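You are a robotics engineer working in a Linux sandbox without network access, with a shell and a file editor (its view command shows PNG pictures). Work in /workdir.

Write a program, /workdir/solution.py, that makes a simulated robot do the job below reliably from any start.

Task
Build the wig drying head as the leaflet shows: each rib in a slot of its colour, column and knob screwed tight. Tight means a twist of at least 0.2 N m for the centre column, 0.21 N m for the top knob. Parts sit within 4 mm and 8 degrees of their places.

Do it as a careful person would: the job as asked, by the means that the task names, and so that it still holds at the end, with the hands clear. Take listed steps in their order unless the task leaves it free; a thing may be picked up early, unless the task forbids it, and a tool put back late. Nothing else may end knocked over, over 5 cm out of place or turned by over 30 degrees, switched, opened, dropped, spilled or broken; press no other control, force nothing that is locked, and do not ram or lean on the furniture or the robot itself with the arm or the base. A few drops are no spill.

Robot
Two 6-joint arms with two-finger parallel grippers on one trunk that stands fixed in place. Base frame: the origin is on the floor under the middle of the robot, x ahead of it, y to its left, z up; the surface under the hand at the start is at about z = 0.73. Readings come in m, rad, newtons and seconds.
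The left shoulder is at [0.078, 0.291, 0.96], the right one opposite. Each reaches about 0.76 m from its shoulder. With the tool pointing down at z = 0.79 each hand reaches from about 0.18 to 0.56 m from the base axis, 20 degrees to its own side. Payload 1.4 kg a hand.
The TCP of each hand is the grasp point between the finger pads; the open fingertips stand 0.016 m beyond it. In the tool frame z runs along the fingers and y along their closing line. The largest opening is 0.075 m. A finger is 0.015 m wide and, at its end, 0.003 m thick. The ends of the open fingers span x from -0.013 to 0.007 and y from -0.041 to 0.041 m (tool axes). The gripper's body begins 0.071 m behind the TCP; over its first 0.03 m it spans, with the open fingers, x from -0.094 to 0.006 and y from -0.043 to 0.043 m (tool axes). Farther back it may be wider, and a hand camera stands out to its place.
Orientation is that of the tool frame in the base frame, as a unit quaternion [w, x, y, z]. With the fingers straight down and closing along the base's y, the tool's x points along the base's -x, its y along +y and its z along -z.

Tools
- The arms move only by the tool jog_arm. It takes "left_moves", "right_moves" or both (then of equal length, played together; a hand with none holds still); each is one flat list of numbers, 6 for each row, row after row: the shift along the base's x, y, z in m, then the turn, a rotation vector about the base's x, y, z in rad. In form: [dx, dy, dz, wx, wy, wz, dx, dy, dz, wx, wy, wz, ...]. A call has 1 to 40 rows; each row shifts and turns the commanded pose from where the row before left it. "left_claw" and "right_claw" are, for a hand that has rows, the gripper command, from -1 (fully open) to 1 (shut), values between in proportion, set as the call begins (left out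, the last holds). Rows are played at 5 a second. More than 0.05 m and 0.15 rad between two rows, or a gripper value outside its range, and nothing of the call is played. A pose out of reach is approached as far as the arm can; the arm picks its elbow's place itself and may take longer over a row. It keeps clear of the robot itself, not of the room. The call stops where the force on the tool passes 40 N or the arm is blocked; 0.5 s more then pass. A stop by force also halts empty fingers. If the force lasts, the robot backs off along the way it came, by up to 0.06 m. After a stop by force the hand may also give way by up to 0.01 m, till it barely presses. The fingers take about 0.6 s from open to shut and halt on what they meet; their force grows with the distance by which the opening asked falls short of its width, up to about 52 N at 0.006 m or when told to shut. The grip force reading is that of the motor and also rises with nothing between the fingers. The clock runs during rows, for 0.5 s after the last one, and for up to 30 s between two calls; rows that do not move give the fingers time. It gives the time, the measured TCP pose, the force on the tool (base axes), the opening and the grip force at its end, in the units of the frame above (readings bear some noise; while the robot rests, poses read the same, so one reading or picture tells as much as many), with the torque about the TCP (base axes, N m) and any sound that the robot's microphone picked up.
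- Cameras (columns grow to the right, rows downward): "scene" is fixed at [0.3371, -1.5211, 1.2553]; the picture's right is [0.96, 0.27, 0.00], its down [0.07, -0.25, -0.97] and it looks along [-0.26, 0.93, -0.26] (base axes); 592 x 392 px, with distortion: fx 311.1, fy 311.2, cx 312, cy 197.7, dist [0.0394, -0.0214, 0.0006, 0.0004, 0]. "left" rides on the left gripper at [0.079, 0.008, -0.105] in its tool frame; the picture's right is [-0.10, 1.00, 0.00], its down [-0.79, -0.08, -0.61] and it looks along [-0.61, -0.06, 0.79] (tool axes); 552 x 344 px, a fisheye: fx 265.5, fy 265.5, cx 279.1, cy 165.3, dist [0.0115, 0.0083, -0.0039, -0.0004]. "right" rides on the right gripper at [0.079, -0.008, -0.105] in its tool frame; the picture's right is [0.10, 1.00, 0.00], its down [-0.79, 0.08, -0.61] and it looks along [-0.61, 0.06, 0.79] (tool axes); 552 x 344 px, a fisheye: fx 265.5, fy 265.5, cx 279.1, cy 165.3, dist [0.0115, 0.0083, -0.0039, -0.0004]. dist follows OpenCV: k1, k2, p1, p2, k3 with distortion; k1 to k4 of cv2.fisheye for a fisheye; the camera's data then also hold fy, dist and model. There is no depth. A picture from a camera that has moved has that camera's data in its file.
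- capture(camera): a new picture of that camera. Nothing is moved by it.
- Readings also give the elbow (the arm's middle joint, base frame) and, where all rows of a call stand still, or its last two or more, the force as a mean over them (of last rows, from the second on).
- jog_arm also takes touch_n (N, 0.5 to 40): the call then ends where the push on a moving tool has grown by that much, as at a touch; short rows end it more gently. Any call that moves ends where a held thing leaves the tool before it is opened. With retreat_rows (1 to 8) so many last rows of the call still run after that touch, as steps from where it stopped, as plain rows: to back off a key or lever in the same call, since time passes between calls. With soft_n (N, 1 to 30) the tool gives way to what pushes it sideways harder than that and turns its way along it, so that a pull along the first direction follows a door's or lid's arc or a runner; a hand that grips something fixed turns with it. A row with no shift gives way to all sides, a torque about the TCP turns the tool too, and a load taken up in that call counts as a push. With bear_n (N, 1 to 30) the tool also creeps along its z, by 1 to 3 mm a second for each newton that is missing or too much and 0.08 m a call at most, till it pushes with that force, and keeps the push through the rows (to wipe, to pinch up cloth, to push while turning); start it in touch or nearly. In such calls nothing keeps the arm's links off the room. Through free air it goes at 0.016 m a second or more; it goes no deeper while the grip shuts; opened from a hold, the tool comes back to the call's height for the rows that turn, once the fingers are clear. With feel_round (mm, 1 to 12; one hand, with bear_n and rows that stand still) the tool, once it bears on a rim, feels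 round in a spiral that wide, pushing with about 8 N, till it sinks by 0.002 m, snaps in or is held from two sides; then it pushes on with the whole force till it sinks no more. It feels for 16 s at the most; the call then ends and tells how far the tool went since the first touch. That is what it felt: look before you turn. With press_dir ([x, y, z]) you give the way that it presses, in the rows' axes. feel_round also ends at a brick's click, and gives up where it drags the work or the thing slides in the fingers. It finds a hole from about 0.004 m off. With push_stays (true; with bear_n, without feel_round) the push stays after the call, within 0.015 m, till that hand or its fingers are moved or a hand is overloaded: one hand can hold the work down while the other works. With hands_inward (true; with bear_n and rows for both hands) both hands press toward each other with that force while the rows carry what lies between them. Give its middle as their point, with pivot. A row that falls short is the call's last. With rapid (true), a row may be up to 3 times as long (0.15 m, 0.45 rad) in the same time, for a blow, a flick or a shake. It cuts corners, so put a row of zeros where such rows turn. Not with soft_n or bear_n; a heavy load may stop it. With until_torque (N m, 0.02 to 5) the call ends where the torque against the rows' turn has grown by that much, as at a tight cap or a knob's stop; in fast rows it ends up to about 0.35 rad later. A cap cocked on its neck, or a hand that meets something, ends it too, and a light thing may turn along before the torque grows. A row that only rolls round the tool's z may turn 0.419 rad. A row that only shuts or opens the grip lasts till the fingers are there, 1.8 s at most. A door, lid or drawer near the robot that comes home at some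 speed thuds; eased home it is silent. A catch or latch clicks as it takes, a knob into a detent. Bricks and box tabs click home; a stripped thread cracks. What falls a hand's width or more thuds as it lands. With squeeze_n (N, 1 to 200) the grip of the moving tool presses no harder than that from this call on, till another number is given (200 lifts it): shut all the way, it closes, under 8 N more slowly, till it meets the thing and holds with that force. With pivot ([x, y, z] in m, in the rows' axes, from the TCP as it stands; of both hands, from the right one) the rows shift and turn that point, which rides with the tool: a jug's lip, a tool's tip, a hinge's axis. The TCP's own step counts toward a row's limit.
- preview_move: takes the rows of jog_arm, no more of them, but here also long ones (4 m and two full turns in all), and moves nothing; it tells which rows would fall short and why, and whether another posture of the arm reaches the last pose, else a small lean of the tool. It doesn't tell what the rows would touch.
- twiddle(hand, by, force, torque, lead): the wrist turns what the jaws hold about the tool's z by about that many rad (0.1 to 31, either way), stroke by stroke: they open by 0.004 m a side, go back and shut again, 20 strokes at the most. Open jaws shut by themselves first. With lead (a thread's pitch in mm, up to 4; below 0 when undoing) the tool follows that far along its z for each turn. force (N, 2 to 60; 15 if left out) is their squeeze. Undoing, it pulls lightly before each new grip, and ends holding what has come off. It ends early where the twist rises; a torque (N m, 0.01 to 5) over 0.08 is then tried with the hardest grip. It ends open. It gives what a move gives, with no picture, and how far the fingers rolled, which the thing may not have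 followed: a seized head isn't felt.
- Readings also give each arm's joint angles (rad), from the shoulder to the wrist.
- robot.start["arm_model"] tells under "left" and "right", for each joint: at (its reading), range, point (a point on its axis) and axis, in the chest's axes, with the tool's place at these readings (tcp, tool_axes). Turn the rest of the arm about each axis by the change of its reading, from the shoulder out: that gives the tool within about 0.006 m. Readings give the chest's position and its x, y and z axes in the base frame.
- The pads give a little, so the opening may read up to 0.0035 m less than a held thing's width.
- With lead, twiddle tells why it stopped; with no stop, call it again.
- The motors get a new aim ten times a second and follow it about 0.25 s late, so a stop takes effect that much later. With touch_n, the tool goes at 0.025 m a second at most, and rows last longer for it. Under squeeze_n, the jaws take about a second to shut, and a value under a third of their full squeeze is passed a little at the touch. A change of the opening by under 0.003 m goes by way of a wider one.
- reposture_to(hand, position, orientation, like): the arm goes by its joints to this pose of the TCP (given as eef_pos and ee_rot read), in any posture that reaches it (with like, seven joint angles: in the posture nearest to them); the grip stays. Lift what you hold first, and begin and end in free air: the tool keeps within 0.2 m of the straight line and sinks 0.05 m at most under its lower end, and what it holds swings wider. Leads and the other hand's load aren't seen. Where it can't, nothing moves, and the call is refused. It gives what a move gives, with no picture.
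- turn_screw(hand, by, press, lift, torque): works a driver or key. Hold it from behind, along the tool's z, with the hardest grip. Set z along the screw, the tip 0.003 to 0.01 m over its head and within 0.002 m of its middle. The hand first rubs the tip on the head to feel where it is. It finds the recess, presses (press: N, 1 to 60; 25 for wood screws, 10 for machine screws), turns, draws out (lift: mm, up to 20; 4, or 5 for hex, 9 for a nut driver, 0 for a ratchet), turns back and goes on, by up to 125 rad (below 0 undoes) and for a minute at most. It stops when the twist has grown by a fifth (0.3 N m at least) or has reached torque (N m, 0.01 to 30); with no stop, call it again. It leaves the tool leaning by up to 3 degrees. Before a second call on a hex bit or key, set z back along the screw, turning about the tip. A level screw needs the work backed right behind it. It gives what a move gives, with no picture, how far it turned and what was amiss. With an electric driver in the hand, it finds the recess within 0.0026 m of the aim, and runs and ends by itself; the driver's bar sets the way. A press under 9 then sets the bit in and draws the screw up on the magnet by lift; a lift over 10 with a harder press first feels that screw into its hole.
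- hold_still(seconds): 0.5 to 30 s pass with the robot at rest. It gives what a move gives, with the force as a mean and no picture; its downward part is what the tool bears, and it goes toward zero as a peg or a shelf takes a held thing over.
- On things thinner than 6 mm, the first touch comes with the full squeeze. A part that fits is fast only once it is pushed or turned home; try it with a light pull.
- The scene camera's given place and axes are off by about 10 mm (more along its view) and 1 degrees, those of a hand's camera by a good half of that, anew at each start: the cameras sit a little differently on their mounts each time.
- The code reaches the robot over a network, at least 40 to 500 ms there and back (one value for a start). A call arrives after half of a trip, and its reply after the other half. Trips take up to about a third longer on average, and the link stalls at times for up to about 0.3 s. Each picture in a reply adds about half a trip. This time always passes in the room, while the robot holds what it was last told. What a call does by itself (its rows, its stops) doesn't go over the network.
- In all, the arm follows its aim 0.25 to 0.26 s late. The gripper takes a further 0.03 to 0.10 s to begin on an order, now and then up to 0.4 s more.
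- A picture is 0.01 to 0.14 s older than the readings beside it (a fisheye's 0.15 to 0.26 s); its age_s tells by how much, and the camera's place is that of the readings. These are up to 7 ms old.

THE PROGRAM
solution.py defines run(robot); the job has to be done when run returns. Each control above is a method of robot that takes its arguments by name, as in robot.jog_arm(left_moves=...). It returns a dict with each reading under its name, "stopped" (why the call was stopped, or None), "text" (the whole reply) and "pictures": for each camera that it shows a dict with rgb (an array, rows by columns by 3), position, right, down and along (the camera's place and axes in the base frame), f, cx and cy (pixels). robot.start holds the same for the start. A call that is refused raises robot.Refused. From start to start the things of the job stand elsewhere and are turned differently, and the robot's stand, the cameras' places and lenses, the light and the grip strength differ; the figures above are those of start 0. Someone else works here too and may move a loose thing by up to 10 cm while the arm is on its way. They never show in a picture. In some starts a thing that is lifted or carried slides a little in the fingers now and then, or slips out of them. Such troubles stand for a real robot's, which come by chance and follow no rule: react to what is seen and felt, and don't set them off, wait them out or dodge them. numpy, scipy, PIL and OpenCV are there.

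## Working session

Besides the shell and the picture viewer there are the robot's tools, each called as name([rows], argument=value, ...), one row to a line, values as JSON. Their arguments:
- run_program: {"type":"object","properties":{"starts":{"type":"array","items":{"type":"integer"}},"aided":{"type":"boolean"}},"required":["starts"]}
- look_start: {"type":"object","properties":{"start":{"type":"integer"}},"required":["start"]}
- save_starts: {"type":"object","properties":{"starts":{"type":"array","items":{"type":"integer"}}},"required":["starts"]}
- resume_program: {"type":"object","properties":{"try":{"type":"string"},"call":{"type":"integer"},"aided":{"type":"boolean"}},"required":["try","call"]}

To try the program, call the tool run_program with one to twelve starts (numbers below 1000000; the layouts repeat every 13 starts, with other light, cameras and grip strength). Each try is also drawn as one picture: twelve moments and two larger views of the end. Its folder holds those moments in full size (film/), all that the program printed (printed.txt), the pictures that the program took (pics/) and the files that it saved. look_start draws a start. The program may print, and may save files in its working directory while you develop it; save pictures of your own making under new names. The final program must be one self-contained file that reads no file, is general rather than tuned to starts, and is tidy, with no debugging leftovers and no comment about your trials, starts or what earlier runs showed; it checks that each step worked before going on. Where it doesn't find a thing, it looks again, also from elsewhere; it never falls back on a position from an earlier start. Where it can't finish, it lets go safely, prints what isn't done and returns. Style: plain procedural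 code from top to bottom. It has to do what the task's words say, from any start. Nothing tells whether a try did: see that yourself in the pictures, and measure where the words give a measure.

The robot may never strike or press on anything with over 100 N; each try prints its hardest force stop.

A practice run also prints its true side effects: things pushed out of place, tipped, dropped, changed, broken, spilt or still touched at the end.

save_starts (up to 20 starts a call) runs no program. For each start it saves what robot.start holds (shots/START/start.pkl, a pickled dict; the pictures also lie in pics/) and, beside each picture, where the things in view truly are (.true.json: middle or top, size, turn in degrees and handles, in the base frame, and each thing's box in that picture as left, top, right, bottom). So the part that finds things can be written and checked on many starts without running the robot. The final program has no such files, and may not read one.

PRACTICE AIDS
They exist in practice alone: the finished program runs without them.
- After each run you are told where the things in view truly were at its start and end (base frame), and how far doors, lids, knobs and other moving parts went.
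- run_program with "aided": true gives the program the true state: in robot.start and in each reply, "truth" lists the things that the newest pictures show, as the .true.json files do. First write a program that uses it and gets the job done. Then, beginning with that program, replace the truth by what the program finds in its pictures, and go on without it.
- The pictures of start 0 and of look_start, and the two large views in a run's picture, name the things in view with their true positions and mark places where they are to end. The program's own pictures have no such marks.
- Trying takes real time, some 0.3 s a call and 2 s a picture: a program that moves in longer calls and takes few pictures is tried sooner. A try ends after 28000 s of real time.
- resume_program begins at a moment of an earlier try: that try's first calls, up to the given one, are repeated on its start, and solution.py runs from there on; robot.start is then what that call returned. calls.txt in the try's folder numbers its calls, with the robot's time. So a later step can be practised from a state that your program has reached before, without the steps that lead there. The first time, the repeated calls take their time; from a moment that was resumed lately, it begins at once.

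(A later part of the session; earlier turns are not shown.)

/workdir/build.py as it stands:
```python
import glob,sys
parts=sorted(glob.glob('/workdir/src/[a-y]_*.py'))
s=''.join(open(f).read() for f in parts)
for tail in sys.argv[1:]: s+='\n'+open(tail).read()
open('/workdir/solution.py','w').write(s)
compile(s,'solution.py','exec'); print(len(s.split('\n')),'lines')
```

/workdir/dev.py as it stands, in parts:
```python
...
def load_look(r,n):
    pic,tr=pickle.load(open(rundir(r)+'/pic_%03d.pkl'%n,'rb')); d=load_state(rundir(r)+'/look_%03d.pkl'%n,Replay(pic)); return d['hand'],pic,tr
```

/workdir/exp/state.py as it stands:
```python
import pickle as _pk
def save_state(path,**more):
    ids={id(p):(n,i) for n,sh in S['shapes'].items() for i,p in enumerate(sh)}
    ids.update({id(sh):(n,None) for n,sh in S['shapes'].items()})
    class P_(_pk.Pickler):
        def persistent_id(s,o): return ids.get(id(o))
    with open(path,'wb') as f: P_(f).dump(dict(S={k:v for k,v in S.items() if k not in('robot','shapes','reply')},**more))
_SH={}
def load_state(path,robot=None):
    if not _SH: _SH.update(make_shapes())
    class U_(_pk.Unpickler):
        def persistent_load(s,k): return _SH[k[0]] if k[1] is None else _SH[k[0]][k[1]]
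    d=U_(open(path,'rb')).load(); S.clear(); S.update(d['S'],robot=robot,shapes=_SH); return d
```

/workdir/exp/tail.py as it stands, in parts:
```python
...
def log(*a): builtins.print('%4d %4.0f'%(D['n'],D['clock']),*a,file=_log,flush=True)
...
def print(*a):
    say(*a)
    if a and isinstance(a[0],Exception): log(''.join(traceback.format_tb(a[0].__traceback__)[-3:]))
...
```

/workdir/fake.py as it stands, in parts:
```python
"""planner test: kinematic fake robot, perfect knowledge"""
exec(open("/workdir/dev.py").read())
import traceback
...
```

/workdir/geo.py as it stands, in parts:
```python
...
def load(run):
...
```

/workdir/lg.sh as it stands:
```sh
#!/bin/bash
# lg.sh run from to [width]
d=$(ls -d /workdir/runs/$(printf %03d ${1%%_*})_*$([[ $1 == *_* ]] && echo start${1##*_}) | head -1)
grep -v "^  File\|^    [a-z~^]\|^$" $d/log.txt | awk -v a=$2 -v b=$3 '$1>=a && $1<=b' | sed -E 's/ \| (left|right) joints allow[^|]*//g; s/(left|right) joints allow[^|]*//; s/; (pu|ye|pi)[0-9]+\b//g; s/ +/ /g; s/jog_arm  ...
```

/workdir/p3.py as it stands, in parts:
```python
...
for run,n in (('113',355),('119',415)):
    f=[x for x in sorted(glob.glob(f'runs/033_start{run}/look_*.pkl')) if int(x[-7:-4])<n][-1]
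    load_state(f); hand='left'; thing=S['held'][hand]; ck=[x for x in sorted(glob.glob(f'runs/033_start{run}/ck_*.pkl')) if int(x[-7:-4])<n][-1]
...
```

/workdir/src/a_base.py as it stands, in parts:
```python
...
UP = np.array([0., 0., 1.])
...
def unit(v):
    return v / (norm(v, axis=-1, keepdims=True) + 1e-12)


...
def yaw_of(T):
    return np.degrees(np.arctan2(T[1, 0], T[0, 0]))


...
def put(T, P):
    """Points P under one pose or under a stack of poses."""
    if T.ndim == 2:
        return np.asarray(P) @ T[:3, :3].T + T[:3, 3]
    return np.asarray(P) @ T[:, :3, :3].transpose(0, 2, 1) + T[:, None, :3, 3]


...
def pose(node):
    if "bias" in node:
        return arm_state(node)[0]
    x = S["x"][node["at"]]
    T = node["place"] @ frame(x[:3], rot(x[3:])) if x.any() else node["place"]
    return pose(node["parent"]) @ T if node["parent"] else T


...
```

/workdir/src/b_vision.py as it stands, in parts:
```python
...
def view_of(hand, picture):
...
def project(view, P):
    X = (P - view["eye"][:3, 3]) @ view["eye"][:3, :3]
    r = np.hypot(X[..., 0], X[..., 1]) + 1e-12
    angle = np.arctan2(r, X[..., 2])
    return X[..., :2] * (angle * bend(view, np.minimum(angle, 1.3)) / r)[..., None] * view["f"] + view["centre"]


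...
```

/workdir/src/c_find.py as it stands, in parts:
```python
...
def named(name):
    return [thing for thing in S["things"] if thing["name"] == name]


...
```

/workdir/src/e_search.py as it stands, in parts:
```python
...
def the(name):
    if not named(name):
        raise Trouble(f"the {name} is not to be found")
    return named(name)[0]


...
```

run_program(starts=[120,121,122,123,124,125,126,127,128,129,130,131], aided=true)

```text
start 120: the program ran to its end; ended at 231 s after 123 calls; force stops 0; side effects: none; picture: runs/035_start120/film.png
truly, at the start (base frame, m): iron foot middle [0.47, 0.065, 0.786], turned -55.0 degrees; drip dish middle [0.254, 0.158, 0.739], turned -55.0 degrees; neck sleeve middle [0.279, 0.298, 0.75], turned -91.0 degrees; slotted hub middle [0.497, -0.158, 0.743], turned -67.0 degrees; narrow rib middle [0.395, 0.33, 0.8], turned 5.0 degrees; medium rib middle [0.391, 0.421, 0.8], turned 5.0 degrees; wide rib middle [0.4, 0.376, 0.8], turned 5.0 degrees; medium rib middle [0.404, 0.286, 0.8], turned 5.0 degrees; narrow rib middle [0.693, -0.122, 0.8], turned 47.0 degrees; medium rib middle [0.663, -0.088, 0.8], turned 47.0 degrees; wide rib middle [0.766, -0.176, 0.8], turned 47.0 degrees; medium rib middle [0.73, -0.149, 0.8], turned 47.0 degrees; crown ring middle [0.603, -0.322, 0.736], turned -51.0 degrees; centre column middle [0.507, -0.323, 0.791], turned -80.0 degrees; top knob middle [0.257, 0.357, 0.739], turned -33.0 degrees; rib holder middle [0.401, 0.354, 0.739], turned -85.0 degrees
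truly, at the end (base frame, m): iron foot middle [0.47, 0.065, 0.786], turned -55.0 degrees; drip dish middle [0.469, 0.065, 0.755], turned 142.0 degrees; neck sleeve middle [0.279, 0.298, 0.75], turned -91.0 degrees; slotted hub middle [0.497, -0.158, 0.743], turned -67.0 degrees; narrow rib middle [0.395, 0.33, 0.8], turned 5.0 degrees; medium rib middle [0.391, 0.421, 0.8], turned 5.0 degrees; wide rib middle [0.4, 0.376, 0.8], turned 5.0 degrees; medium rib middle [0.404, 0.286, 0.8], turned 5.0 degrees; narrow rib middle [0.693, -0.122, 0.8], turned 47.0 degrees; medium rib middle [0.663, -0.088, 0.8], turned 47.0 degrees; wide rib middle [0.766, -0.176, 0.8], turned 47.0 degrees; medium rib middle [0.73, -0.149, 0.8], turned 47.0 degrees; crown ring middle [0.603, -0.322, 0.736], turned -51.0 degrees; centre column middle [0.507, -0.323, 0.791], turned -80.0 degrees; top knob middle [0.257, 0.357, 0.739], turned -33.0 degrees; leaflet middle [0.72, 0.219, 0.863], turned -56.0 degrees
60 the fingers did not close on the foot
69 the fingers did not close on the foot
78 the fingers did not close on the foot
87 the fingers did not close on the foot
96 the fingers did not close on the foot
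105 the fingers did not close on the foot
114 the fingers did not close on the foot
123 the fingers did not close on the foot
123 Traceback (most recent call last):
  File "solution.py", line 2228, in run
    raise RuntimeError('gave up at '+STEPS[k])
RuntimeError: gave up at foot

start 121: the program ran to its end; ended at 192 s after 129 calls; force stops 0; side effects: none; picture: runs/035_start121/film.png
truly, at the start (base frame, m): iron foot middle [0.47, 0.065, 0.786], turned -55.0 degrees; drip dish middle [0.254, 0.158, 0.739], turned -55.0 degrees; neck sleeve middle [0.254, 0.333, 0.75], turned -79.0 degrees; slotted hub middle [0.494, -0.153, 0.743], turned -80.0 degrees; narrow rib middle [0.368, 0.333, 0.8], turned 14.0 degrees; medium rib middle [0.351, 0.422, 0.8], turned 14.0 degrees; wide rib middle [0.367, 0.379, 0.8], turned 14.0 degrees; medium rib middle [0.384, 0.291, 0.8], turned 14.0 degrees; narrow rib middle [0.701, -0.089, 0.8], turned 17.0 degrees; medium rib middle [0.692, -0.045, 0.8], turned 17.0 degrees; wide rib middle [0.737, -0.172, 0.8], turned 17.0 degrees; medium rib middle [0.719, -0.131, 0.8], turned 17.0 degrees; crown ring middle [0.636, -0.301, 0.736], turned -73.0 degrees; centre column middle [0.506, -0.274, 0.791], turned -20.0 degrees; top knob middle [0.223, 0.397, 0.739], turned -20.0 degrees; rib holder middle [0.37, 0.357, 0.739], turned -76.0 degrees
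truly, at the end (base frame, m): iron foot middle [0.47, 0.065, 0.786], turned -55.0 degrees; drip dish middle [0.469, 0.066, 0.755], turned -145.0 degrees; neck sleeve middle [0.254, 0.333, 0.75], turned -79.0 degrees; slotted hub middle [0.494, -0.153, 0.743], turned -80.0 degrees; narrow rib middle [0.368, 0.333, 0.8], turned 14.0 degrees; medium rib middle [0.351, 0.422, 0.8], turned 14.0 degrees; wide rib middle [0.367, 0.379, 0.8], turned 14.0 degrees; medium rib middle [0.384, 0.291, 0.8], turned 14.0 degrees; narrow rib middle [0.701, -0.089, 0.8], turned 17.0 degrees; medium rib middle [0.692, -0.045, 0.8], turned 17.0 degrees; wide rib middle [0.737, -0.172, 0.8], turned 17.0 degrees; medium rib middle [0.719, -0.131, 0.8], turned 17.0 degrees; crown ring middle [0.636, -0.301, 0.736], turned -73.0 degrees; centre column middle [0.506, -0.274, 0.791], turned -20.0 degrees; top knob middle [0.223, 0.397, 0.739], turned -20.0 degrees; leaflet middle [0.716, 0.235, 0.863], turned -55.0 degrees
66 the fingers did not close on the foot
75 the fingers did not close on the foot
84 the fingers did not close on the foot
93 the fingers did not close on the foot
102 the fingers did not close on the foot
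111 the fingers did not close on the foot
120 the fingers did not close on the foot
129 the fingers did not close on the foot
129 Traceback (most recent call last):
  File "solution.py", line 2228, in run
    raise RuntimeError('gave up at '+STEPS[k])
RuntimeError: gave up at foot

start 122: the program ran to its end; ended at 242 s after 139 calls; force stops 0; side effects: none; picture: runs/035_start122/film.png
truly, at the start (base frame, m): iron foot middle [0.474, 0.033, 0.786], turned -73.0 degrees; drip dish middle [0.254, 0.158, 0.739], turned -55.0 degrees; neck sleeve middle [0.247, 0.286, 0.75], turned -45.0 degrees; slotted hub middle [0.481, -0.171, 0.743], turned -55.0 degrees; narrow rib middle [0.373, 0.326, 0.8], turned 9.0 degrees; medium rib middle [0.364, 0.416, 0.8], turned 9.0 degrees; wide rib middle [0.376, 0.372, 0.8], turned 9.0 degrees; medium rib middle [0.385, 0.282, 0.8], turned 9.0 degrees; narrow rib middle [0.687, -0.088, 0.8], turned 16.0 degrees; medium rib middle [0.679, -0.044, 0.8], turned 16.0 degrees; wide rib middle [0.721, -0.172, 0.8], turned 16.0 degrees; medium rib middle [0.704, -0.13, 0.8], turned 16.0 degrees; crown ring middle [0.648, -0.334, 0.736], turned -70.0 degrees; centre column middle [0.506, -0.3, 0.791], turned -46.0 degrees; top knob middle [0.223, 0.408, 0.739], turned -30.0 degrees; rib holder middle [0.377, 0.349, 0.739], turned -81.0 degrees
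truly, at the end (base frame, m): iron foot middle [0.474, 0.033, 0.786], turned -73.0 degrees; drip dish middle [0.473, 0.034, 0.755], turned -156.0 degrees; neck sleeve middle [0.247, 0.286, 0.75], turned -45.0 degrees; slotted hub middle [0.481, -0.171, 0.743], turned -55.0 degrees; narrow rib middle [0.373, 0.326, 0.8], turned 9.0 degrees; medium rib middle [0.364, 0.416, 0.8], turned 9.0 degrees; wide rib middle [0.376, 0.372, 0.8], turned 9.0 degrees; medium rib middle [0.385, 0.282, 0.8], turned 9.0 degrees; narrow rib middle [0.687, -0.088, 0.8], turned 16.0 degrees; medium rib middle [0.679, -0.044, 0.8], turned 16.0 degrees; wide rib middle [0.721, -0.172, 0.8], turned 16.0 degrees; medium rib middle [0.704, -0.13, 0.8], turned 16.0 degrees; crown ring middle [0.648, -0.334, 0.736], turned -70.0 degrees; centre column middle [0.506, -0.3, 0.791], turned -46.0 degrees; top knob middle [0.223, 0.408, 0.739], turned -30.0 degrees; rib holder middle [0.701, -0.108, 0.739], turned -74.0 degrees
66 the fingers did not close on the foot
78 the fingers did not close on the foot
89 the fingers did not close on the foot
99 the fingers did not close on the foot
108 the fingers did not close on the foot
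117 the fingers did not close on the foot
128 the fingers did not close on the foot
139 the fingers did not close on the foot
139 Traceback (most recent call last):
  File "solution.py", line 2228, in run
    raise RuntimeError('gave up at '+STEPS[k])
RuntimeError: gave up at foot

start 123: the program ran to its end; ended at 1253 s after 591 calls; force stops 0; side effects: none; picture: runs/035_start123/film.png
truly, at the start (base frame, m): iron foot middle [0.457, 0.05, 0.786], turned -90.0 degrees; drip dish middle [0.254, 0.158, 0.739], turned -55.0 degrees; neck sleeve middle [0.232, 0.325, 0.75], turned -22.0 degrees; slotted hub middle [0.474, -0.139, 0.743], turned -91.0 degrees; narrow rib middle [0.418, 0.256, 0.8], turned 68.0 degrees; medium rib middle [0.337, 0.294, 0.8], turned 68.0 degrees; wide rib middle [0.38, 0.282, 0.8], turned 68.0 degrees; medium rib middle [0.462, 0.244, 0.8], turned 68.0 degrees; narrow rib middle [0.702, -0.096, 0.8], turned 14.0 degrees; medium rib middle [0.696, -0.051, 0.8], turned 14.0 degrees; wide rib middle [0.734, -0.181, 0.8], turned 14.0 degrees; medium rib middle [0.718, -0.138, 0.8], turned 14.0 degrees; crown ring middle [0.682, -0.328, 0.736], turned -21.0 degrees; centre column middle [0.544, -0.334, 0.791], turned -69.0 degrees; top knob middle [0.264, 0.423, 0.739], turned -55.0 degrees; rib holder middle [0.4, 0.272, 0.739], turned -22.0 degrees
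truly, at the end (base frame, m): iron foot middle [0.308, 0.025, 0.786], turned -71.0 degrees; drip dish middle [0.308, 0.024, 0.755], turned -130.0 degrees; slotted hub middle [0.308, 0.025, 0.817], turned -75.0 degrees; narrow rib middle [0.32, -0.019, 0.868], turned -75.0 degrees; medium rib middle [0.352, -0.001, 0.868], turned -31.0 degrees; wide rib middle [0.362, 0.04, 0.868], turned 16.0 degrees; medium rib middle [0.283, -0.019, 0.868], turned -120.0 degrees; narrow rib middle [0.297, 0.069, 0.868], turned 105.0 degrees; medium rib middle [0.334, 0.069, 0.868], turned 60.0 degrees; wide rib middle [0.255, 0.01, 0.868], turned -165.0 degrees; medium rib middle [0.265, 0.051, 0.868], turned 150.0 degrees; crown ring middle [0.309, 0.025, 0.935], turned 54.0 degrees; centre column middle [0.308, 0.025, 0.891], turned -19.0 degrees; top knob middle [0.308, 0.025, 0.95], turned 43.0 degrees; rib holder middle [0.4, 0.272, 0.739], turned -22.0 degrees
201 the column is tight: 0.32 N m
579 the knob is tight: 0.33 N m
587 misplaced []
591 ALL DONE clock 1253

start 124: the program ran to its end; ended at 1407 s after 647 calls; force stops 0; side effects: none; picture: runs/035_start124/film.png
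truly, at the start (base frame, m): iron foot middle [0.47, 0.065, 0.786], turned -55.0 degrees; drip dish middle [0.254, 0.158, 0.739], turned -55.0 degrees; neck sleeve middle [0.235, 0.344, 0.75], turned -20.0 degrees; slotted hub middle [0.48, -0.16, 0.743], turned -55.0 degrees; narrow rib middle [0.412, 0.28, 0.8], turned 64.0 degrees; medium rib middle [0.333, 0.324, 0.8], turned 64.0 degrees; wide rib middle [0.376, 0.309, 0.8], turned 64.0 degrees; medium rib middle [0.454, 0.264, 0.8], turned 64.0 degrees; narrow rib middle [0.669, -0.119, 0.8], turned 34.0 degrees; medium rib middle [0.648, -0.079, 0.8], turned 34.0 degrees; wide rib middle [0.728, -0.188, 0.8], turned 34.0 degrees; medium rib middle [0.699, -0.153, 0.8], turned 34.0 degrees; crown ring middle [0.637, -0.344, 0.736], turned -63.0 degrees; centre column middle [0.549, -0.32, 0.791], turned -67.0 degrees; top knob middle [0.297, 0.431, 0.739], turned -86.0 degrees; rib holder middle [0.395, 0.297, 0.739], turned -26.0 degrees
truly, at the end (base frame, m): iron foot middle [0.32, 0.038, 0.786], turned -68.0 degrees; drip dish middle [0.319, 0.037, 0.755], turned -127.0 degrees; slotted hub middle [0.32, 0.038, 0.817], turned -72.0 degrees; narrow rib middle [0.334, -0.006, 0.868], turned -71.0 degrees; medium rib middle [0.365, 0.015, 0.868], turned -26.0 degrees; wide rib middle [0.373, 0.056, 0.868], turned 18.0 degrees; medium rib middle [0.297, -0.007, 0.868], turned -117.0 degrees; narrow rib middle [0.305, 0.081, 0.868], turned 108.0 degrees; medium rib middle [0.342, 0.083, 0.868], turned 63.0 degrees; wide rib middle [0.267, 0.021, 0.868], turned -162.0 degrees; medium rib middle [0.275, 0.061, 0.868], turned 154.0 degrees; crown ring middle [0.32, 0.039, 0.935], turned -32.0 degrees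; centre column middle [0.32, 0.038, 0.891], turned -32.0 degrees; top knob middle [0.32, 0.038, 0.95], turned 113.0 degrees; rib holder middle [0.395, 0.297, 0.739], turned -26.0 degrees
32 the dish is not where it was
215 the column is tight: 0.35 N m
635 the knob is tight: 0.32 N m
643 misplaced []
647 ALL DONE clock 1406

start 125: the program ran to its end; ended at 1196 s after 604 calls; force stops 0; side effects: none; picture: runs/035_start125/film.png
truly, at the start (base frame, m): iron foot middle [0.47, 0.065, 0.786], turned -55.0 degrees; drip dish middle [0.254, 0.158, 0.739], turned -55.0 degrees; neck sleeve middle [0.181, 0.249, 0.75], turned -37.0 degrees; slotted hub middle [0.488, -0.155, 0.743], turned -57.0 degrees; narrow rib middle [0.336, 0.334, 0.8], turned 7.0 degrees; medium rib middle [0.331, 0.424, 0.8], turned 7.0 degrees; wide rib middle [0.341, 0.38, 0.8], turned 7.0 degrees; medium rib middle [0.346, 0.29, 0.8], turned 7.0 degrees; narrow rib middle [0.685, -0.114, 0.8], turned 45.0 degrees; medium rib middle [0.656, -0.079, 0.8], turned 45.0 degrees; wide rib middle [0.756, -0.17, 0.8], turned 45.0 degrees; medium rib middle [0.72, -0.142, 0.8], turned 45.0 degrees; crown ring middle [0.655, -0.298, 0.736], turned -88.0 degrees; centre column middle [0.523, -0.34, 0.791], turned -51.0 degrees; top knob middle [0.23, 0.466, 0.739], turned -70.0 degrees; rib holder middle [0.341, 0.358, 0.739], turned -83.0 degrees
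truly, at the end (base frame, m): iron foot middle [0.334, 0.046, 0.786], turned -67.0 degrees; drip dish middle [0.333, 0.047, 0.755], turned -156.0 degrees; slotted hub middle [0.334, 0.046, 0.817], turned -71.0 degrees; narrow rib middle [0.349, 0.002, 0.868], turned -71.0 degrees; medium rib middle [0.312, 0.0, 0.868], turned -116.0 degrees; wide rib middle [0.387, 0.065, 0.868], turned 19.0 degrees; medium rib middle [0.379, 0.024, 0.868], turned -26.0 degrees; narrow rib middle [0.319, 0.089, 0.868], turned 109.0 degrees; medium rib middle [0.356, 0.092, 0.868], turned 64.0 degrees; wide rib middle [0.281, 0.028, 0.868], turned -161.0 degrees; medium rib middle [0.288, 0.068, 0.868], turned 154.0 degrees; crown ring middle [0.334, 0.045, 0.935], turned -59.0 degrees; centre column middle [0.334, 0.046, 0.891], turned 14.0 degrees; top knob middle [0.334, 0.046, 0.95], turned 11.0 degrees; rib holder middle [0.341, 0.358, 0.739], turned -83.0 degrees
214 the column is tight: 0.32 N m
592 the knob is tight: 0.32 N m
600 misplaced []
604 ALL DONE clock 1196

start 126: the program ran to its end; ended at 1305 s after 638 calls; force stops 0; side effects: none; picture: runs/035_start126/film.png
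truly, at the start (base frame, m): iron foot middle [0.47, 0.065, 0.786], turned -55.0 degrees; drip dish middle [0.254, 0.158, 0.739], turned -55.0 degrees; neck sleeve middle [0.252, 0.342, 0.75], turned -27.0 degrees; slotted hub middle [0.481, -0.171, 0.743], turned -55.0 degrees; narrow rib middle [0.35, 0.315, 0.8], turned 3.0 degrees; medium rib middle [0.351, 0.406, 0.8], turned 3.0 degrees; wide rib middle [0.358, 0.361, 0.8], turned 3.0 degrees; medium rib middle [0.357, 0.271, 0.8], turned 3.0 degrees; narrow rib middle [0.664, -0.11, 0.8], turned 58.0 degrees; medium rib middle [0.629, -0.082, 0.8], turned 58.0 degrees; wide rib middle [0.746, -0.149, 0.8], turned 58.0 degrees; medium rib middle [0.705, -0.129, 0.8], turned 58.0 degrees; crown ring middle [0.726, -0.301, 0.736], turned -61.0 degrees; centre column middle [0.523, -0.32, 0.791], turned -47.0 degrees; top knob middle [0.193, 0.327, 0.739], turned -45.0 degrees; rib holder middle [0.357, 0.338, 0.739], turned -87.0 degrees
truly, at the end (base frame, m): iron foot middle [0.319, 0.037, 0.786], turned -68.0 degrees; drip dish middle [0.318, 0.037, 0.755], turned -168.0 degrees; slotted hub middle [0.318, 0.037, 0.817], turned -71.0 degrees; narrow rib middle [0.333, -0.006, 0.868], turned -70.0 degrees; medium rib middle [0.3, -0.01, 0.868], turned -116.0 degrees; wide rib middle [0.371, 0.055, 0.868], turned 19.0 degrees; medium rib middle [0.364, 0.015, 0.868], turned -25.0 degrees; narrow rib middle [0.304, 0.081, 0.868], turned 109.0 degrees; medium rib middle [0.341, 0.083, 0.868], turned 64.0 degrees; wide rib middle [0.266, 0.02, 0.868], turned -162.0 degrees; medium rib middle [0.273, 0.06, 0.868], turned 154.0 degrees; crown ring middle [0.318, 0.038, 0.935], turned 18.0 degrees; centre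 column middle [0.319, 0.037, 0.891], turned 4.0 degrees; top knob middle [0.319, 0.037, 0.95], turned 29.0 degrees; rib holder middle [0.357, 0.338, 0.739], turned -87.0 degrees
27 the foot is not where it was
210 the column is tight: 0.32 N m
626 the knob is tight: 0.33 N m
634 misplaced []
638 ALL DONE clock 1305

start 127: the program ran to its end; ended at 211 s after 132 calls; force stops 0; side effects: none; picture: runs/035_start127/film.png
truly, at the start (base frame, m): iron foot middle [0.453, 0.036, 0.786], turned -83.0 degrees; drip dish middle [0.252, 0.173, 0.739], turned -58.0 degrees; neck sleeve middle [0.25, 0.314, 0.75], turned -83.0 degrees; slotted hub middle [0.481, -0.171, 0.743], turned -55.0 degrees; narrow rib middle [0.401, 0.302, 0.8], turned 30.0 degrees; medium rib middle [0.36, 0.383, 0.8], turned 30.0 degrees; wide rib middle [0.387, 0.346, 0.8], turned 30.0 degrees; medium rib middle [0.428, 0.266, 0.8], turned 30.0 degrees; narrow rib middle [0.664, -0.126, 0.8], turned 2.0 degrees; medium rib middle [0.668, -0.081, 0.8], turned 2.0 degrees; wide rib middle [0.676, -0.216, 0.8], turned 2.0 degrees; medium rib middle [0.67, -0.171, 0.8], turned 2.0 degrees; crown ring middle [0.67, -0.338, 0.736], turned -34.0 degrees; centre column middle [0.511, -0.334, 0.791], turned -36.0 degrees; top knob middle [0.248, 0.416, 0.739], turned -53.0 degrees; rib holder middle [0.397, 0.326, 0.739], turned -60.0 degrees
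truly, at the end (base frame, m): iron foot middle [0.453, 0.036, 0.786], turned -83.0 degrees; drip dish middle [0.453, 0.038, 0.755], turned 47.0 degrees; neck sleeve middle [0.25, 0.314, 0.75], turned -83.0 degrees; slotted hub middle [0.481, -0.171, 0.743], turned -55.0 degrees; narrow rib middle [0.401, 0.302, 0.8], turned 30.0 degrees; medium rib middle [0.36, 0.383, 0.8], turned 30.0 degrees; wide rib middle [0.387, 0.346, 0.8], turned 30.0 degrees; medium rib middle [0.428, 0.266, 0.8], turned 30.0 degrees; narrow rib middle [0.664, -0.126, 0.8], turned 2.0 degrees; medium rib middle [0.668, -0.081, 0.8], turned 2.0 degrees; wide rib middle [0.676, -0.216, 0.8], turned 2.0 degrees; medium rib middle [0.67, -0.171, 0.8], turned 2.0 degrees; crown ring middle [0.67, -0.338, 0.736], turned -34.0 degrees; centre column middle [0.511, -0.334, 0.791], turned -36.0 degrees; top knob middle [0.248, 0.416, 0.739], turned -53.0 degrees; rib holder middle [0.397, 0.326, 0.739], turned -60.0 degrees
65 the fingers did not close on the foot
74 the fingers did not close on the foot
84 the fingers did not close on the foot
93 the fingers did not close on the foot
104 the fingers did not close on the foot
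113 the fingers did not close on the foot
122 the fingers did not close on the foot
132 the fingers did not close on the foot
132 Traceback (most recent call last):
  File "solution.py", line 2228, in run
    raise RuntimeError('gave up at '+STEPS[k])
RuntimeError: gave up at foot

start 128: the program ran to its end; ended at 215 s after 128 calls; force stops 0; side effects: none; picture: runs/035_start128/film.png
truly, at the start (base frame, m): iron foot middle [0.474, 0.071, 0.786], turned -71.0 degrees; drip dish middle [0.254, 0.158, 0.739], turned -55.0 degrees; neck sleeve middle [0.28, 0.295, 0.75], turned -69.0 degrees; slotted hub middle [0.477, -0.155, 0.743], turned -66.0 degrees; narrow rib middle [0.393, 0.334, 0.8], turned 9.0 degrees; medium rib middle [0.383, 0.424, 0.8], turned 9.0 degrees; wide rib middle [0.396, 0.38, 0.8], turned 9.0 degrees; medium rib middle [0.405, 0.29, 0.8], turned 9.0 degrees; narrow rib middle [0.662, -0.151, 0.8], turned 57.0 degrees; medium rib middle [0.627, -0.122, 0.8], turned 57.0 degrees; wide rib middle [0.743, -0.191, 0.8], turned 57.0 degrees; medium rib middle [0.703, -0.171, 0.8], turned 57.0 degrees; crown ring middle [0.601, -0.309, 0.736], turned -63.0 degrees; centre column middle [0.52, -0.34, 0.791], turned -22.0 degrees; top knob middle [0.259, 0.396, 0.739], turned -69.0 degrees; rib holder middle [0.397, 0.358, 0.739], turned -81.0 degrees
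truly, at the end (base frame, m): iron foot middle [0.474, 0.071, 0.786], turned -71.0 degrees; drip dish middle [0.473, 0.071, 0.755], turned 116.0 degrees; neck sleeve middle [0.28, 0.295, 0.75], turned -69.0 degrees; slotted hub middle [0.477, -0.155, 0.743], turned -66.0 degrees; narrow rib middle [0.393, 0.334, 0.8], turned 9.0 degrees; medium rib middle [0.383, 0.424, 0.8], turned 9.0 degrees; wide rib middle [0.396, 0.38, 0.8], turned 9.0 degrees; medium rib middle [0.405, 0.29, 0.8], turned 9.0 degrees; narrow rib middle [0.662, -0.151, 0.8], turned 57.0 degrees; medium rib middle [0.627, -0.122, 0.8], turned 57.0 degrees; wide rib middle [0.743, -0.191, 0.8], turned 57.0 degrees; medium rib middle [0.703, -0.171, 0.8], turned 57.0 degrees; crown ring middle [0.601, -0.309, 0.736], turned -63.0 degrees; centre column middle [0.52, -0.34, 0.791], turned -22.0 degrees; top knob middle [0.259, 0.396, 0.739], turned -69.0 degrees; rib holder middle [0.686, -0.156, 0.739], turned -33.0 degrees
64 the fingers did not close on the foot
73 the fingers did not close on the foot
82 the fingers did not close on the foot
91 the fingers did not close on the foot
100 the fingers did not close on the foot
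109 the fingers did not close on the foot
118 the fingers did not close on the foot
128 the fingers did not close on the foot
128 Traceback (most recent call last):
  File "solution.py", line 2228, in run
    raise RuntimeError('gave up at '+STEPS[k])
RuntimeError: gave up at foot

start 129: the program ran to its end; ended at 1280 s after 595 calls; force stops 0; side effects: dh hub on the floor; picture: runs/035_start129/film.png
truly, at the start (base frame, m): iron foot middle [0.471, 0.046, 0.786], turned -61.0 degrees; drip dish middle [0.254, 0.166, 0.739], turned -84.0 degrees; neck sleeve middle [0.203, 0.28, 0.75], turned -56.0 degrees; slotted hub middle [0.481, -0.171, 0.743], turned -55.0 degrees; narrow rib middle [0.366, 0.315, 0.8], turned 46.0 degrees; medium rib middle [0.305, 0.381, 0.8], turned 46.0 degrees; wide rib middle [0.341, 0.354, 0.8], turned 46.0 degrees; medium rib middle [0.402, 0.287, 0.8], turned 46.0 degrees; narrow rib middle [0.641, -0.111, 0.8], turned 19.0 degrees; medium rib middle [0.631, -0.067, 0.8], turned 19.0 degrees; wide rib middle [0.68, -0.193, 0.8], turned 19.0 degrees; medium rib middle [0.661, -0.152, 0.8], turned 19.0 degrees; crown ring middle [0.702, -0.321, 0.736], turned -90.0 degrees; centre column middle [0.514, -0.342, 0.791], turned -39.0 degrees; top knob middle [0.215, 0.45, 0.739], turned -21.0 degrees; rib holder middle [0.356, 0.336, 0.739], turned -44.0 degrees
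truly, at the end (base frame, m): iron foot middle [0.323, 0.038, 0.786], turned -70.0 degrees; drip dish middle [0.322, 0.039, 0.755], turned 26.0 degrees; neck sleeve middle [0.322, 0.039, 0.784], turned 26.0 degrees; slotted hub middle [0.626, -0.11, 0.013], turned -118.0 degrees; narrow rib middle [0.366, 0.315, 0.8], turned 46.0 degrees; medium rib middle [0.305, 0.381, 0.8], turned 46.0 degrees; wide rib middle [0.341, 0.354, 0.8], turned 46.0 degrees; medium rib middle [0.402, 0.287, 0.8], turned 46.0 degrees; narrow rib middle [0.641, -0.111, 0.8], turned 19.0 degrees; medium rib middle [0.631, -0.067, 0.8], turned 19.0 degrees; wide rib middle [0.68, -0.193, 0.8], turned 19.0 degrees; medium rib middle [0.661, -0.152, 0.8], turned 19.0 degrees; crown ring middle [0.702, -0.321, 0.736], turned -90.0 degrees; centre column middle [0.514, -0.342, 0.791], turned -39.0 degrees; top knob middle [0.215, 0.45, 0.739], turned -21.0 degrees; rib holder middle [0.356, 0.336, 0.739], turned -44.0 degrees
182 the hub does not go in
240 the hub does not go in
298 the hub does not go in
356 the hub does not go in
414 the hub does not go in
473 the hub does not go in
531 the hub does not go in
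589 the hub does not go in
595 Traceback (most recent call last):
  File "solution.py", line 2228, in run
    raise RuntimeError('gave up at '+STEPS[k])
RuntimeError: gave up at hub

start 130: the program ran to its end; ended at 1243 s after 627 calls; force stops 0; side effects: none; picture: runs/035_start130/film.png
truly, at the start (base frame, m): iron foot middle [0.476, 0.07, 0.786], turned -19.0 degrees; drip dish middle [0.254, 0.158, 0.739], turned -55.0 degrees; neck sleeve middle [0.234, 0.305, 0.75], turned -81.0 degrees; slotted hub middle [0.471, -0.155, 0.743], turned -39.0 degrees; narrow rib middle [0.359, 0.293, 0.8], turned 20.0 degrees; medium rib middle [0.332, 0.379, 0.8], turned 20.0 degrees; wide rib middle [0.352, 0.339, 0.8], turned 20.0 degrees; medium rib middle [0.379, 0.252, 0.8], turned 20.0 degrees; narrow rib middle [0.721, -0.094, 0.8], turned 43.0 degrees; medium rib middle [0.693, -0.058, 0.8], turned 43.0 degrees; wide rib middle [0.789, -0.153, 0.8], turned 43.0 degrees; medium rib middle [0.755, -0.124, 0.8], turned 43.0 degrees; crown ring middle [0.66, -0.273, 0.736], turned -22.0 degrees; centre column middle [0.519, -0.297, 0.791], turned -68.0 degrees; top knob middle [0.177, 0.419, 0.739], turned -21.0 degrees; rib holder middle [0.358, 0.317, 0.739], turned -70.0 degrees
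truly, at the end (base frame, m): iron foot middle [0.316, 0.036, 0.786], turned -23.0 degrees; drip dish middle [0.316, 0.037, 0.755], turned 56.0 degrees; neck sleeve middle [0.314, 0.037, 0.784], turned 27.0 degrees; slotted hub middle [0.316, 0.036, 0.817], turned -26.0 degrees; narrow rib middle [0.358, 0.017, 0.868], turned -25.0 degrees; medium rib middle [0.333, -0.011, 0.868], turned -70.0 degrees; wide rib middle [0.292, -0.014, 0.868], turned -116.0 degrees; medium rib middle [0.364, 0.054, 0.868], turned 19.0 degrees; narrow rib middle [0.275, 0.056, 0.868], turned 154.0 degrees; medium rib middle [0.268, 0.02, 0.868], turned -161.0 degrees; wide rib middle [0.34, 0.087, 0.868], turned 64.0 degrees; medium rib middle [0.299, 0.085, 0.868], turned 110.0 degrees; crown ring middle [0.317, 0.037, 0.935], turned 84.0 degrees; centre column middle [0.316, 0.036, 0.891], turned -3.0 degrees; top knob middle [0.316, 0.036, 0.95], turned 44.0 degrees; rib holder middle [0.358, 0.317, 0.739], turned -70.0 degrees
210 the column is tight: 0.32 N m
487 the crown is not where it was
615 the knob is tight: 0.33 N m
623 misplaced []
627 ALL DONE clock 1242

start 131: the program ran to its end; ended at 1315 s after 636 calls; force stops 0; side effects: none; picture: runs/035_start131/film.png
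truly, at the start (base frame, m): iron foot middle [0.47, 0.065, 0.786], turned -55.0 degrees; drip dish middle [0.254, 0.158, 0.739], turned -55.0 degrees; neck sleeve middle [0.222, 0.279, 0.75], turned -91.0 degrees; slotted hub middle [0.474, -0.155, 0.743], turned -52.0 degrees; narrow rib middle [0.405, 0.355, 0.8], turned 15.0 degrees; medium rib middle [0.387, 0.443, 0.8], turned 15.0 degrees; wide rib middle [0.404, 0.401, 0.8], turned 15.0 degrees; medium rib middle [0.422, 0.313, 0.8], turned 15.0 degrees; narrow rib middle [0.674, -0.104, 0.8], turned 36.0 degrees; medium rib middle [0.651, -0.064, 0.8], turned 36.0 degrees; wide rib middle [0.735, -0.17, 0.8], turned 36.0 degrees; medium rib middle [0.705, -0.137, 0.8], turned 36.0 degrees; crown ring middle [0.675, -0.329, 0.736], turned -25.0 degrees; centre column middle [0.533, -0.342, 0.791], turned -38.0 degrees; top knob middle [0.219, 0.353, 0.739], turned -38.0 degrees; rib holder middle [0.407, 0.379, 0.739], turned -75.0 degrees
truly, at the end (base frame, m): iron foot middle [0.321, 0.032, 0.786], turned -70.0 degrees; drip dish middle [0.32, 0.033, 0.755], turned -155.0 degrees; slotted hub middle [0.321, 0.032, 0.817], turned -74.0 degrees; narrow rib middle [0.334, -0.012, 0.868], turned -73.0 degrees; medium rib middle [0.366, 0.008, 0.868], turned -28.0 degrees; wide rib middle [0.374, 0.048, 0.868], turned 16.0 degrees; medium rib middle [0.297, -0.012, 0.868], turned -119.0 degrees; narrow rib middle [0.308, 0.076, 0.868], turned 107.0 degrees; medium rib middle [0.345, 0.077, 0.868], turned 61.0 degrees; wide rib middle [0.268, 0.016, 0.868], turned -165.0 degrees; medium rib middle [0.277, 0.057, 0.868], turned 152.0 degrees; crown ring middle [0.321, 0.033, 0.935], turned 53.0 degrees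; centre column middle [0.321, 0.032, 0.891], turned 9.0 degrees; top knob middle [0.321, 0.032, 0.95], turned 21.0 degrees; rib holder middle [0.407, 0.379, 0.739], turned -75.0 degrees
201 the column is tight: 0.31 N m
624 the knob is tight: 0.34 N m
632 misplaced []
636 ALL DONE clock 1315
```

```bash
cd /workdir; ./lg.sh 35_120 48 70 200; echo; for s in 121 122 127 128 123 124; do awk '/> bring_foot/{on=1} on&&/op [0-9]+\.[0-9]/{match($0,/op [0-9.]+/); v=substr($0,RSTART+3,RLENGTH-3)+0; if(v<25) printf "%s ", v} /done 1/{exit}' runs/035_start$s/log.txt; echo; done
```

```text
 48 107 l 1 [466.4 70.7 767.7] F [-2.6 2.5 -0.4] op 32.7 
 49 108 l 1 [467.4 69.2 769.6] F [-2. 1.5 0. ] op 44.7 
 50 109 l 3 [460.5 59.8 803.6] F [-1.1 0.8 -1.3] op 44.7 
 50 109 > check_seat right dish
 51 109 look r fing 95; foot 79 e[-5 -0 1]; dish 89 e[-4 -0 0]; hold 64; slee 40 e[-2 0 1]; knob 94 e[-3 1 0]; hub 97 e[-8 -1 0]; hold 83
 51 109 standing [ 0.2 -0.2 0. ] lean 0.3
 51 109 done 0 dish clock 109 cpu 44 real 277
 51 109 > bring_foot
 53 118 l 24 [461.8 65.9 856.9] F [ 6.5 -3.7 0.7] op 25.0 
 54 118 look l fing 79; dish 89 e[-4 -1 0]; hold 97; hub 79 e[-8 -1 1]; hold 94; colu 76 e[-9 -2 1]; crow 81 e[-10 -2 1]; foot 21 e[-5 -1 1]
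 55 123 l 3 [467.3 66.4 836.2] F [ 3.5 -2.2 0.9] op 25.0 
 56 123 look l fing 79; dish 90 e[-4 -0 0]; hold 96; hub 80 e[-8 -1 1]; hold 94; colu 63 e[-9 -2 1]; crow 78 e[-10 -2 1]; foot 21 e[-5 -0 1]
 57 127 l 2 [469.5 66. 816.2] F [ 2.6 -1.5 2.3] op 25.0 
 58 128 l 1 [469.3 65. 814.4] F [ 2.1 -2.6 2.7] op 14.4 
 59 129 l 1 [468.9 65.7 813.7] F [ 1.8 -2.2 0.3] op 24.6 
 60 131 l 4 [465.8 67.3 860.5] F [-4.7 2.6 -3.5] op 24.6 
 60 131 the fingers did not close on the foot
 60 131 File "solution.py", line 2179, in g
 60 131 > take_stock
 60 131 > bring_foot
 62 133 l 2 [464.7 64.4 859.7] F [-2. 2.2 -1.2] op 24.6 
 63 133 look l fing 76; dish 90 e[-5 -1 0]; hold 95; hub 80 e[-8 -1 1]; hold 94; colu 76 e[-9 -2 1]; crow 82 e[-10 -2 1]; foot 21 e[-5 -1 1]
 64 138 l 3 [464.6 63.5 835.5] F [-4.8 2. 1.6] op 24.6 
 65 138 look l fing 77; dish 90 e[-5 -0 0]; hold 95; hub 80 e[-8 -1 0]; hold 94; colu 64 e[-9 -2 1]; crow 76 e[-9 -2 1]; foot 23 e[-5 -0 1]
 66 141 l 2 [468. 63.3 816.5] F [-1.5 0.1 1.7] op 24.6 
 67 143 l 1 [468.2 64.8 816. ] F [ 3.5 -3. 4. ] op 14.9 
 68 144 l 1 [468.3 63.8 815. ] F [ 2.1 -2. 1.8] op 24.7 
 69 146 l 4 [465. 66.1 860.2] F [-3.7 2. -1.9] op 24.7 
 69 146 the fingers did not close on the foot
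 69 146 File "solution.py", line 2179, in g
 69 146 > take_stock
 69 146 > bring_foot

12.2 11.7 24.9 24.9 24.9 24.9 24.9 12.2 12.3 11.9 11.9 24.9 24.9 24.9 24.9 24.9 12 12.1 
15.9 24.8 24.8 24.8 24.8 24.8 16.1 24.8 24.8 24.8 24.8 24.8 24.8 24.8 15.9 24.9 24.9 24.9 24.9 24.9 24.9 15.7 24.7 24.7 24.7 24.7 24.7 15.9 24.6 24.6 24.6 24.6 24.6 15.9 24.6 24.6 24.6 24.6 24.6 24.6 24.6 15.4 24.8 24.8 24.8 24.8 24.8 24.8 24.8 15.6 24.6 24.6 
24.8 24.8 24.8 24.8 24.8 16.3 16.1 16.4 16.3 16.6 16.1 16.5 16.5 
14.9 15.2 15.5 15.2 15.3 15.4 15.2 15.1 24.9 24.9 
24.8 24.8 24.8 8.9 8.9 8.9 8.9 8.9 8.9 
8.9 8.8 8.8 8.8 8.8 8.8 
```

```bash
cd /workdir && ./lg.sh 35_129 95 150 170 | grep -v "> " | head -60; ./lg.sh 35_129 588 600 150
```

```text
 95 171 r 16 [296.9 -72.2 894.8] F [1. 0.2 0.4] op 75.1 
 96 171 look r fing 86; foot 60 e[-1 3 1]; dish 92 e[-0 3 1]; hold 92 e[-5 3 1]; knob 82 e[-6 2 1]; slee 77 e[-1 3 1]
 97 171 look l fing 79; dish 87 e[-0 3 1]; hub 76 e[2 4 1]; hold 92 e[-5 4 1]; knob 100 e[-6 2 1]; hold 92; colu 62 e[4 5 1]; crow 59 e[2 8 2]; slee 76 e[-0 3 1]
 98 175 l 6 [321.9 39.9 888. ] F [ 3.9 -1.6 0.7] op 28.9 
 99 175 look r fing 91; foot 57 e[-1 3 1]; dish 97 e[-0 3 1]; hold 92 e[-5 4 1]; knob 82 e[-6 2 1]; slee 79 e[-0 4 1]
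 100 175 look l fing 81; dish 82 e[-0 3 1]; hub 74 e[2 4 1]; hold 92; crow 47 e[2 8 2]; slee 83 e[-0 3 1]
 101 179 l 3 [321.9 40. 888. ] F [ 2.9 -2. 0.4] op 28.9 
 101 179 want [ 2. 0. 85.] is [ 2.2 1.1 84.2] lean 7.5
 102 181 l 10 [322. 40.5 866.1] F [-2.7 0. 2. ] op 28.9 
 102 181 want [ 2. 0. 63.4] is [ 2.7 1.1 62.5] lean 7.6
 103 185 l 13 [320.9 35.8 861.7] F [-1.7 2.8 0.5] op 28.9 
 103 185 want [-2.5 0. 62.4] is [-1.6 1.3 58.3] lean 6.9
 104 188 l 12 [319.3 33.6 856.7] F [-3.1 1.6 0.3] op 28.9 
 104 188 want [-1. 0. 58.4] is [ 0.9 2.7 53.4] lean 0.8
 104 188 standing [ 0.9 2.7 53.4] lean 0.8
 105 190 l 6 [320.2 33.6 802.5] F [0.2 1.6 6.1] op 28.9 
 105 190 standing [ 0.8 2. -0.7] lean 0.4
 106 190 look r fing 93; foot 35 e[-1 3 1]; dish 90 e[-0 3 1]; hold 86 e[-5 4 1]; knob 82 e[-6 2 1]; slee 95 e[0 2 1]
 106 190 standing [ 1.4 0.6 -0.5] lean 0.5
 107 192 l 1 [319.6 33.7 803.5] F [-0.3 0.8 0.6] op 28.9 
 108 193 l 1 [320.2 33.4 803.7] F [-0.7 0.7 0.3] op 40.7 
 109 194 l 3 [328.1 42.4 839.4] F [-2.7 1.1 -0.3] op 40.7 
 110 194 look r fing 93; foot 30 e[-1 2 1]; dish 93 e[-1 2 1]; hold 91 e[-5 4 1]; knob 82 e[-6 2 1]; slee 81 e[-1 0 1]
 110 194 standing [ 0. 0.5 -0. ] lean 0.3
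 110 194 done 2 sleeve clock 194 cpu 64 real 439
 112 204 r 10 [ 485. -177. 808.2] F [-6. -2.8 0.4] op 52.0 
 113 204 look r fing 78; foot 73 e[-0 4 1]; dish 96 e[-0 4 1]; hub 97 e[2 5 1]; hold 92 e[1 7 1]; crow 38 e[3 8 1]; slee 87 e[1 2 1]
 114 207 r 2 [ 483.6 -171.4 782.1] F [-0.8 -1.3 1.5] op 52.0 
 115 207 look r fing 85; foot 79 e[-1 3 1]; dish 97 e[-0 3 1]; hub 89 e[2 5 1]; knob 96 e[-6 2 1]; hold 97 e[1 7 1]; slee 87 e[0 1 1]
 116 209 r 2 [ 481.2 -168.4 762. ] F [ 1.3 -0.3 1.2] op 52.0 
 117 210 r 1 [ 479.9 -173.5 762.3] F [ 6.4 3. -1.1] op 52.0 
 118 211 r 1 [ 484.6 -169.2 763.1] F [ 3.1 0.3 -0.6] op 52.0 
 119 213 r 1 [ 486.3 -167.6 764.3] F [1.5 0.6 0.7] op 34.2 
 120 214 r 1 [ 486.8 -168.7 764.2] F [2.3 1.5 0.7] op 34.2 
 121 215 r 3 [ 484.9 -169.7 782.1] F [-3.7 -1.7 -2.3] op 34.2 
 123 219 l 9 [ 301.1 318.4 1041. ] F [-1. -0.2 -2.6] op 40.7 
 125 224 r 21 [326.4 26.9 884.5] F [ 1.6 1.3 -1.3] op 34.2 
 127 234 l 15 [336.8 208.2 927.1] F [-1.2 -1.8 1.1] op 74.8 
 128 234 look l fing 90; foot 89 e[-0 3 1]; dish 70 e[-0 3 1]; hub 91 e[-0 5 1]; hold 90; colu 74 e[5 6 1]; crow 79 e[3 8 1]; slee 93 e[0 2 1]
 129 234 look r fing 83; dish 97 e[-0 3 1]; hub 93 e[0 3 1]; hold 95
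 130 238 r 3 [328.3 24.2 877.5] F [ 1.1 2.3 -0.1] op 34.1 
 131 239 r 1 [328.9 29. 881.7] F [-1.2 -2.3 -3.2] op 34.1 
 132 239 look l fing 91; foot 87 e[-0 3 1]; dish 84 e[-0 3 1]; hub 97 e[-0 3 1]; hold 88; colu 76 e[5 6 1]; crow 78 e[3 8 1]; slee 95 e[0 2 1]
 133 239 look r fing 80; dish 90 e[-0 3 1]; hub 87 e[-0 2 1]; hold 100 e[-5 4 1]; hold 100
 134 242 r 4 [326.6 27.3 881.6] F [ 2.6 1.6 -1.6] op 34.1 
 134 242 want [ 2.5 0. 45. ] is [ 3. -1.9 45.5] lean 7.0
 135 244 r 7 [327.1 27.4 869.1] F [ 1. -0.4 -0.2] op 34.1 
 135 244 want [ 2.5 0. 38.3] is [ 3.5 -1.6 32.9] lean 6.5
 136 246 r 7 [326.5 34.4 871.6] F [ 1.5 0.2 -1.7] op 34.1 
 136 246 want [-2. 0. 35.3] is [-3.9 0.7 35.6] lean 7.4
 137 255 r 39 [327.4 33. 862.3] F [-3.1 -4.1 3.2] op 34.1 
 137 255 want [ 0. 0. 17.3] is [ 1.4 1.2 25.4] lean 0.6
 137 255 standing [ 1.4 1.2 25.4] lean 0.6
 138 256 r 1 [328.1 32.7 862.9] F [3.5 2.5 0.2] op 34.1 
 138 256 standing [ 1.8 1.6 26. ] lean 0.7
 139 257 r 2 [328. 31.6 881.7] F [ 0.1 0.2 -3.4] op 34.1 
 140 258 r 3 [328.6 26.6 879.3] F [ 3.6 3.6 -0.5] op 34.1 
 141 258 look l fing 91; foot 93 e[-1 4 1]; dish 83 e[-0 3 1]; hub 92 e[-0 2 0]; hold 88; colu 75 e[5 6 1]; crow 74 e[3 9 1]; slee 86 e[-0 2 1]
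 142 258 look r fing 81; dish 93 e[-1 3 1]; hub 87 e[-0 3 0]; hold 100 e[-5 4 1]; hold 99
 143 262 r 3 [332. 28.3 882.5] F [-2.5 -1.1 -2.6] op 34.1 
 588 1269 r 1 [325.7 34. 863.6] F [-4.3 -4.1 -2.1] op 33.9 
 588 1269 standing [-2.4 -1.2 25.9] lean 1.0
 589 1270 r 2 [326.9 33.8 879.2] F [ 1.7 1.8 -2.4] op 33.9 
 589 1270 the hub does not go in
 589 1270 File "solution.py", line 1834, in mount
 589 1270 > take_stock
 591 1275 r 16 [ 363.5 -266.7 808.5] F [ 3.6 1.4 -1.8] op 33.9 
 592 1277 r 6 [ 362.2 -269.7 762.7] F [2.4 1.7 4.9] op 33.9 
 593 1278 r 1 [ 359.6 -268.5 766.5] F [-1.1 -0.6 -3.1] op 33.9 
 594 1279 r 1 [ 360.1 -268.3 766.3] F [ 0.6 0.1 -0.3] op 63.8 | heard: thud
 595 1280 r 3 [ 361.6 -265.4 807.6] F [-0.7 -0.7 -2.8] op 63.8 
 595 1280 Traceback (most recent call last):
 595 1280 Traceback (most recent call last):
```

```bash
cd /workdir && python3 build.py > /dev/null && cat > p4.py <<'EOF'
exec(open("/workdir/dev.py").read())
import glob
for d in sorted(glob.glob('runs/03[35]_*')):
    out=[]; tr=None
    for f in sorted(glob.glob(d+'/look_*.pkl'))[:34]:
        load_state(f); t=[u for u in pickle.load(open(f.replace('look_','pic_'),'rb'))[1] if u['name']=='iron foot']
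        if t: tr=t[0]
        if named('foot') and tr and the('foot')['read']:
            e=round((yaw_of(pose(the('foot')))-tr['turn']+90)%180-90)
            if not out or abs(out[-1][1]-e)>2: out.append((int(f[-7:-4]),e))
    print(d[5:],out)
print(tr)
EOF
python3 p4.py
```

```text
Traceback (most recent call last):
  File "/workdir/p4.py", line 9, in <module>
    e=round((yaw_of(pose(the('foot')))-tr['turn']+90)%180-90)
                                       ~~^^^^^^^^
KeyError: 'turn'
```

```bash
cd /workdir && python3 -c "
import pickle;print([u for u in pickle.load(open('runs/035_start120/pic_051.pkl','rb'))[1] if u['name']=='iron foot'])"; sed -i "s/tr\['turn'\]/tr.get('yaw',tr.get('turned'))/" p4.py; python3 p4.py
```

```text
[{'name': 'iron foot', 'centre': [0.47, 0.065, 0.786], 'size': [0.144, 0.144, 0.112], 'yaw': -55.0, 'tilt': 0, 'foot_top_z': [0.73, 0.842]}]
033_start108 [(19, 1), (78, -2)]
033_start109 [(21, -2)]
033_start110 [(19, 9), (46, 6)]
033_start111 [(21, -2)]
033_start112 [(21, -2)]
033_start113 [(20, -2)]
033_start114 [(17, 2), (54, 6), (66, 3)]
033_start115 [(19, -7), (47, -4), (69, 0)]
033_start116 [(19, 7), (54, 4)]
033_start117 [(21, 1)]
033_start118 [(19, 1)]
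033_start119 [(19, -66), (59, 69), (71, -3)]
035_start120 [(27, -32)]
035_start121 [(29, -20), (116, -17)]
035_start122 [(32, -41)]
035_start123 [(28, 6), (56, 3)]
035_start124 [(31, -2)]
035_start125 [(41, -2)]
035_start126 [(44, -1)]
035_start127 [(27, -64)]
035_start128 [(27, 35)]
035_start129 [(30, 1)]
035_start130 [(30, 1)]
035_start131 [(29, 1)]
{'name': 'iron foot', 'centre': [0.321, 0.032, 0.786], 'size': [0.144, 0.144, 0.112], 'yaw': -70.0, 'tilt': 0, 'foot_top_z': [0.73, 0.842]}
```

```bash
cd /workdir && for s in 120 121 122 127 128 129; do grep -A9 "> inspect_post" runs/035_start$s/log.txt | grep " look " | head -2 | awk -v s=$s '{print s, $1}' ; done | paste -s; cat > p5.py <<'EOF'
exec(open("/workdir/dev.py").read())
import glob,re
ims=[]
for run in sys.argv[1:]:
    d='runs/0%s_start%s'%tuple(run.split('_')); L=open(d+'/log.txt').read().split('> inspect_post')[1]
    ns=[int(m) for m in re.findall(r'^ *(\d+) +\d+ look ',L,re.M)[:2]]
    for n in ns:
        s=load_state(d+'/look_%03d.pkl'%n); pic,tr=pickle.load(open(d+'/pic_%03d.pkl'%n,'rb')); v=view_of(s['hand'],pic)
        c=put(pose(the('foot')),UP*.06); uv=project(v,c[None])[0].astype(int); im=np.pad(pic['rgb'],((100,100),(100,100),(0,0)))[uv[1]+20:uv[1]+180,uv[0]+45:uv[0]+155]
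        im=cv2.resize((255*(im/255.)**.6).astype('u1'),None,fx=2.4,fy=2.4,interpolation=cv2.INTER_CUBIC)[...,::-1].copy(); e=v['eye'][:3,3]-c
        cv2.putText(im,'%s %d az%d el%d d%d'%(run[3:],n,np.degrees(np.arctan2(e[1],e[0])),np.degrees(np.arcsin(unit(e)[2])),norm(e)*1e3),(2,14),0,.45,(0,0,255),1); ims.append(im)
cv2.imwrite('v/a.png',np.vstack([np.hstack(ims[k:k+6]) for k in range(0,len(ims),6)]))
EOF
python3 p5.py 35_120 35_121 35_122 35_127 35_128 35_129
```

```text
120 21	120 24	121 21	121 24	122 24	122 27	127 21	127 24	128 21	128 24	129 24	129 27
```

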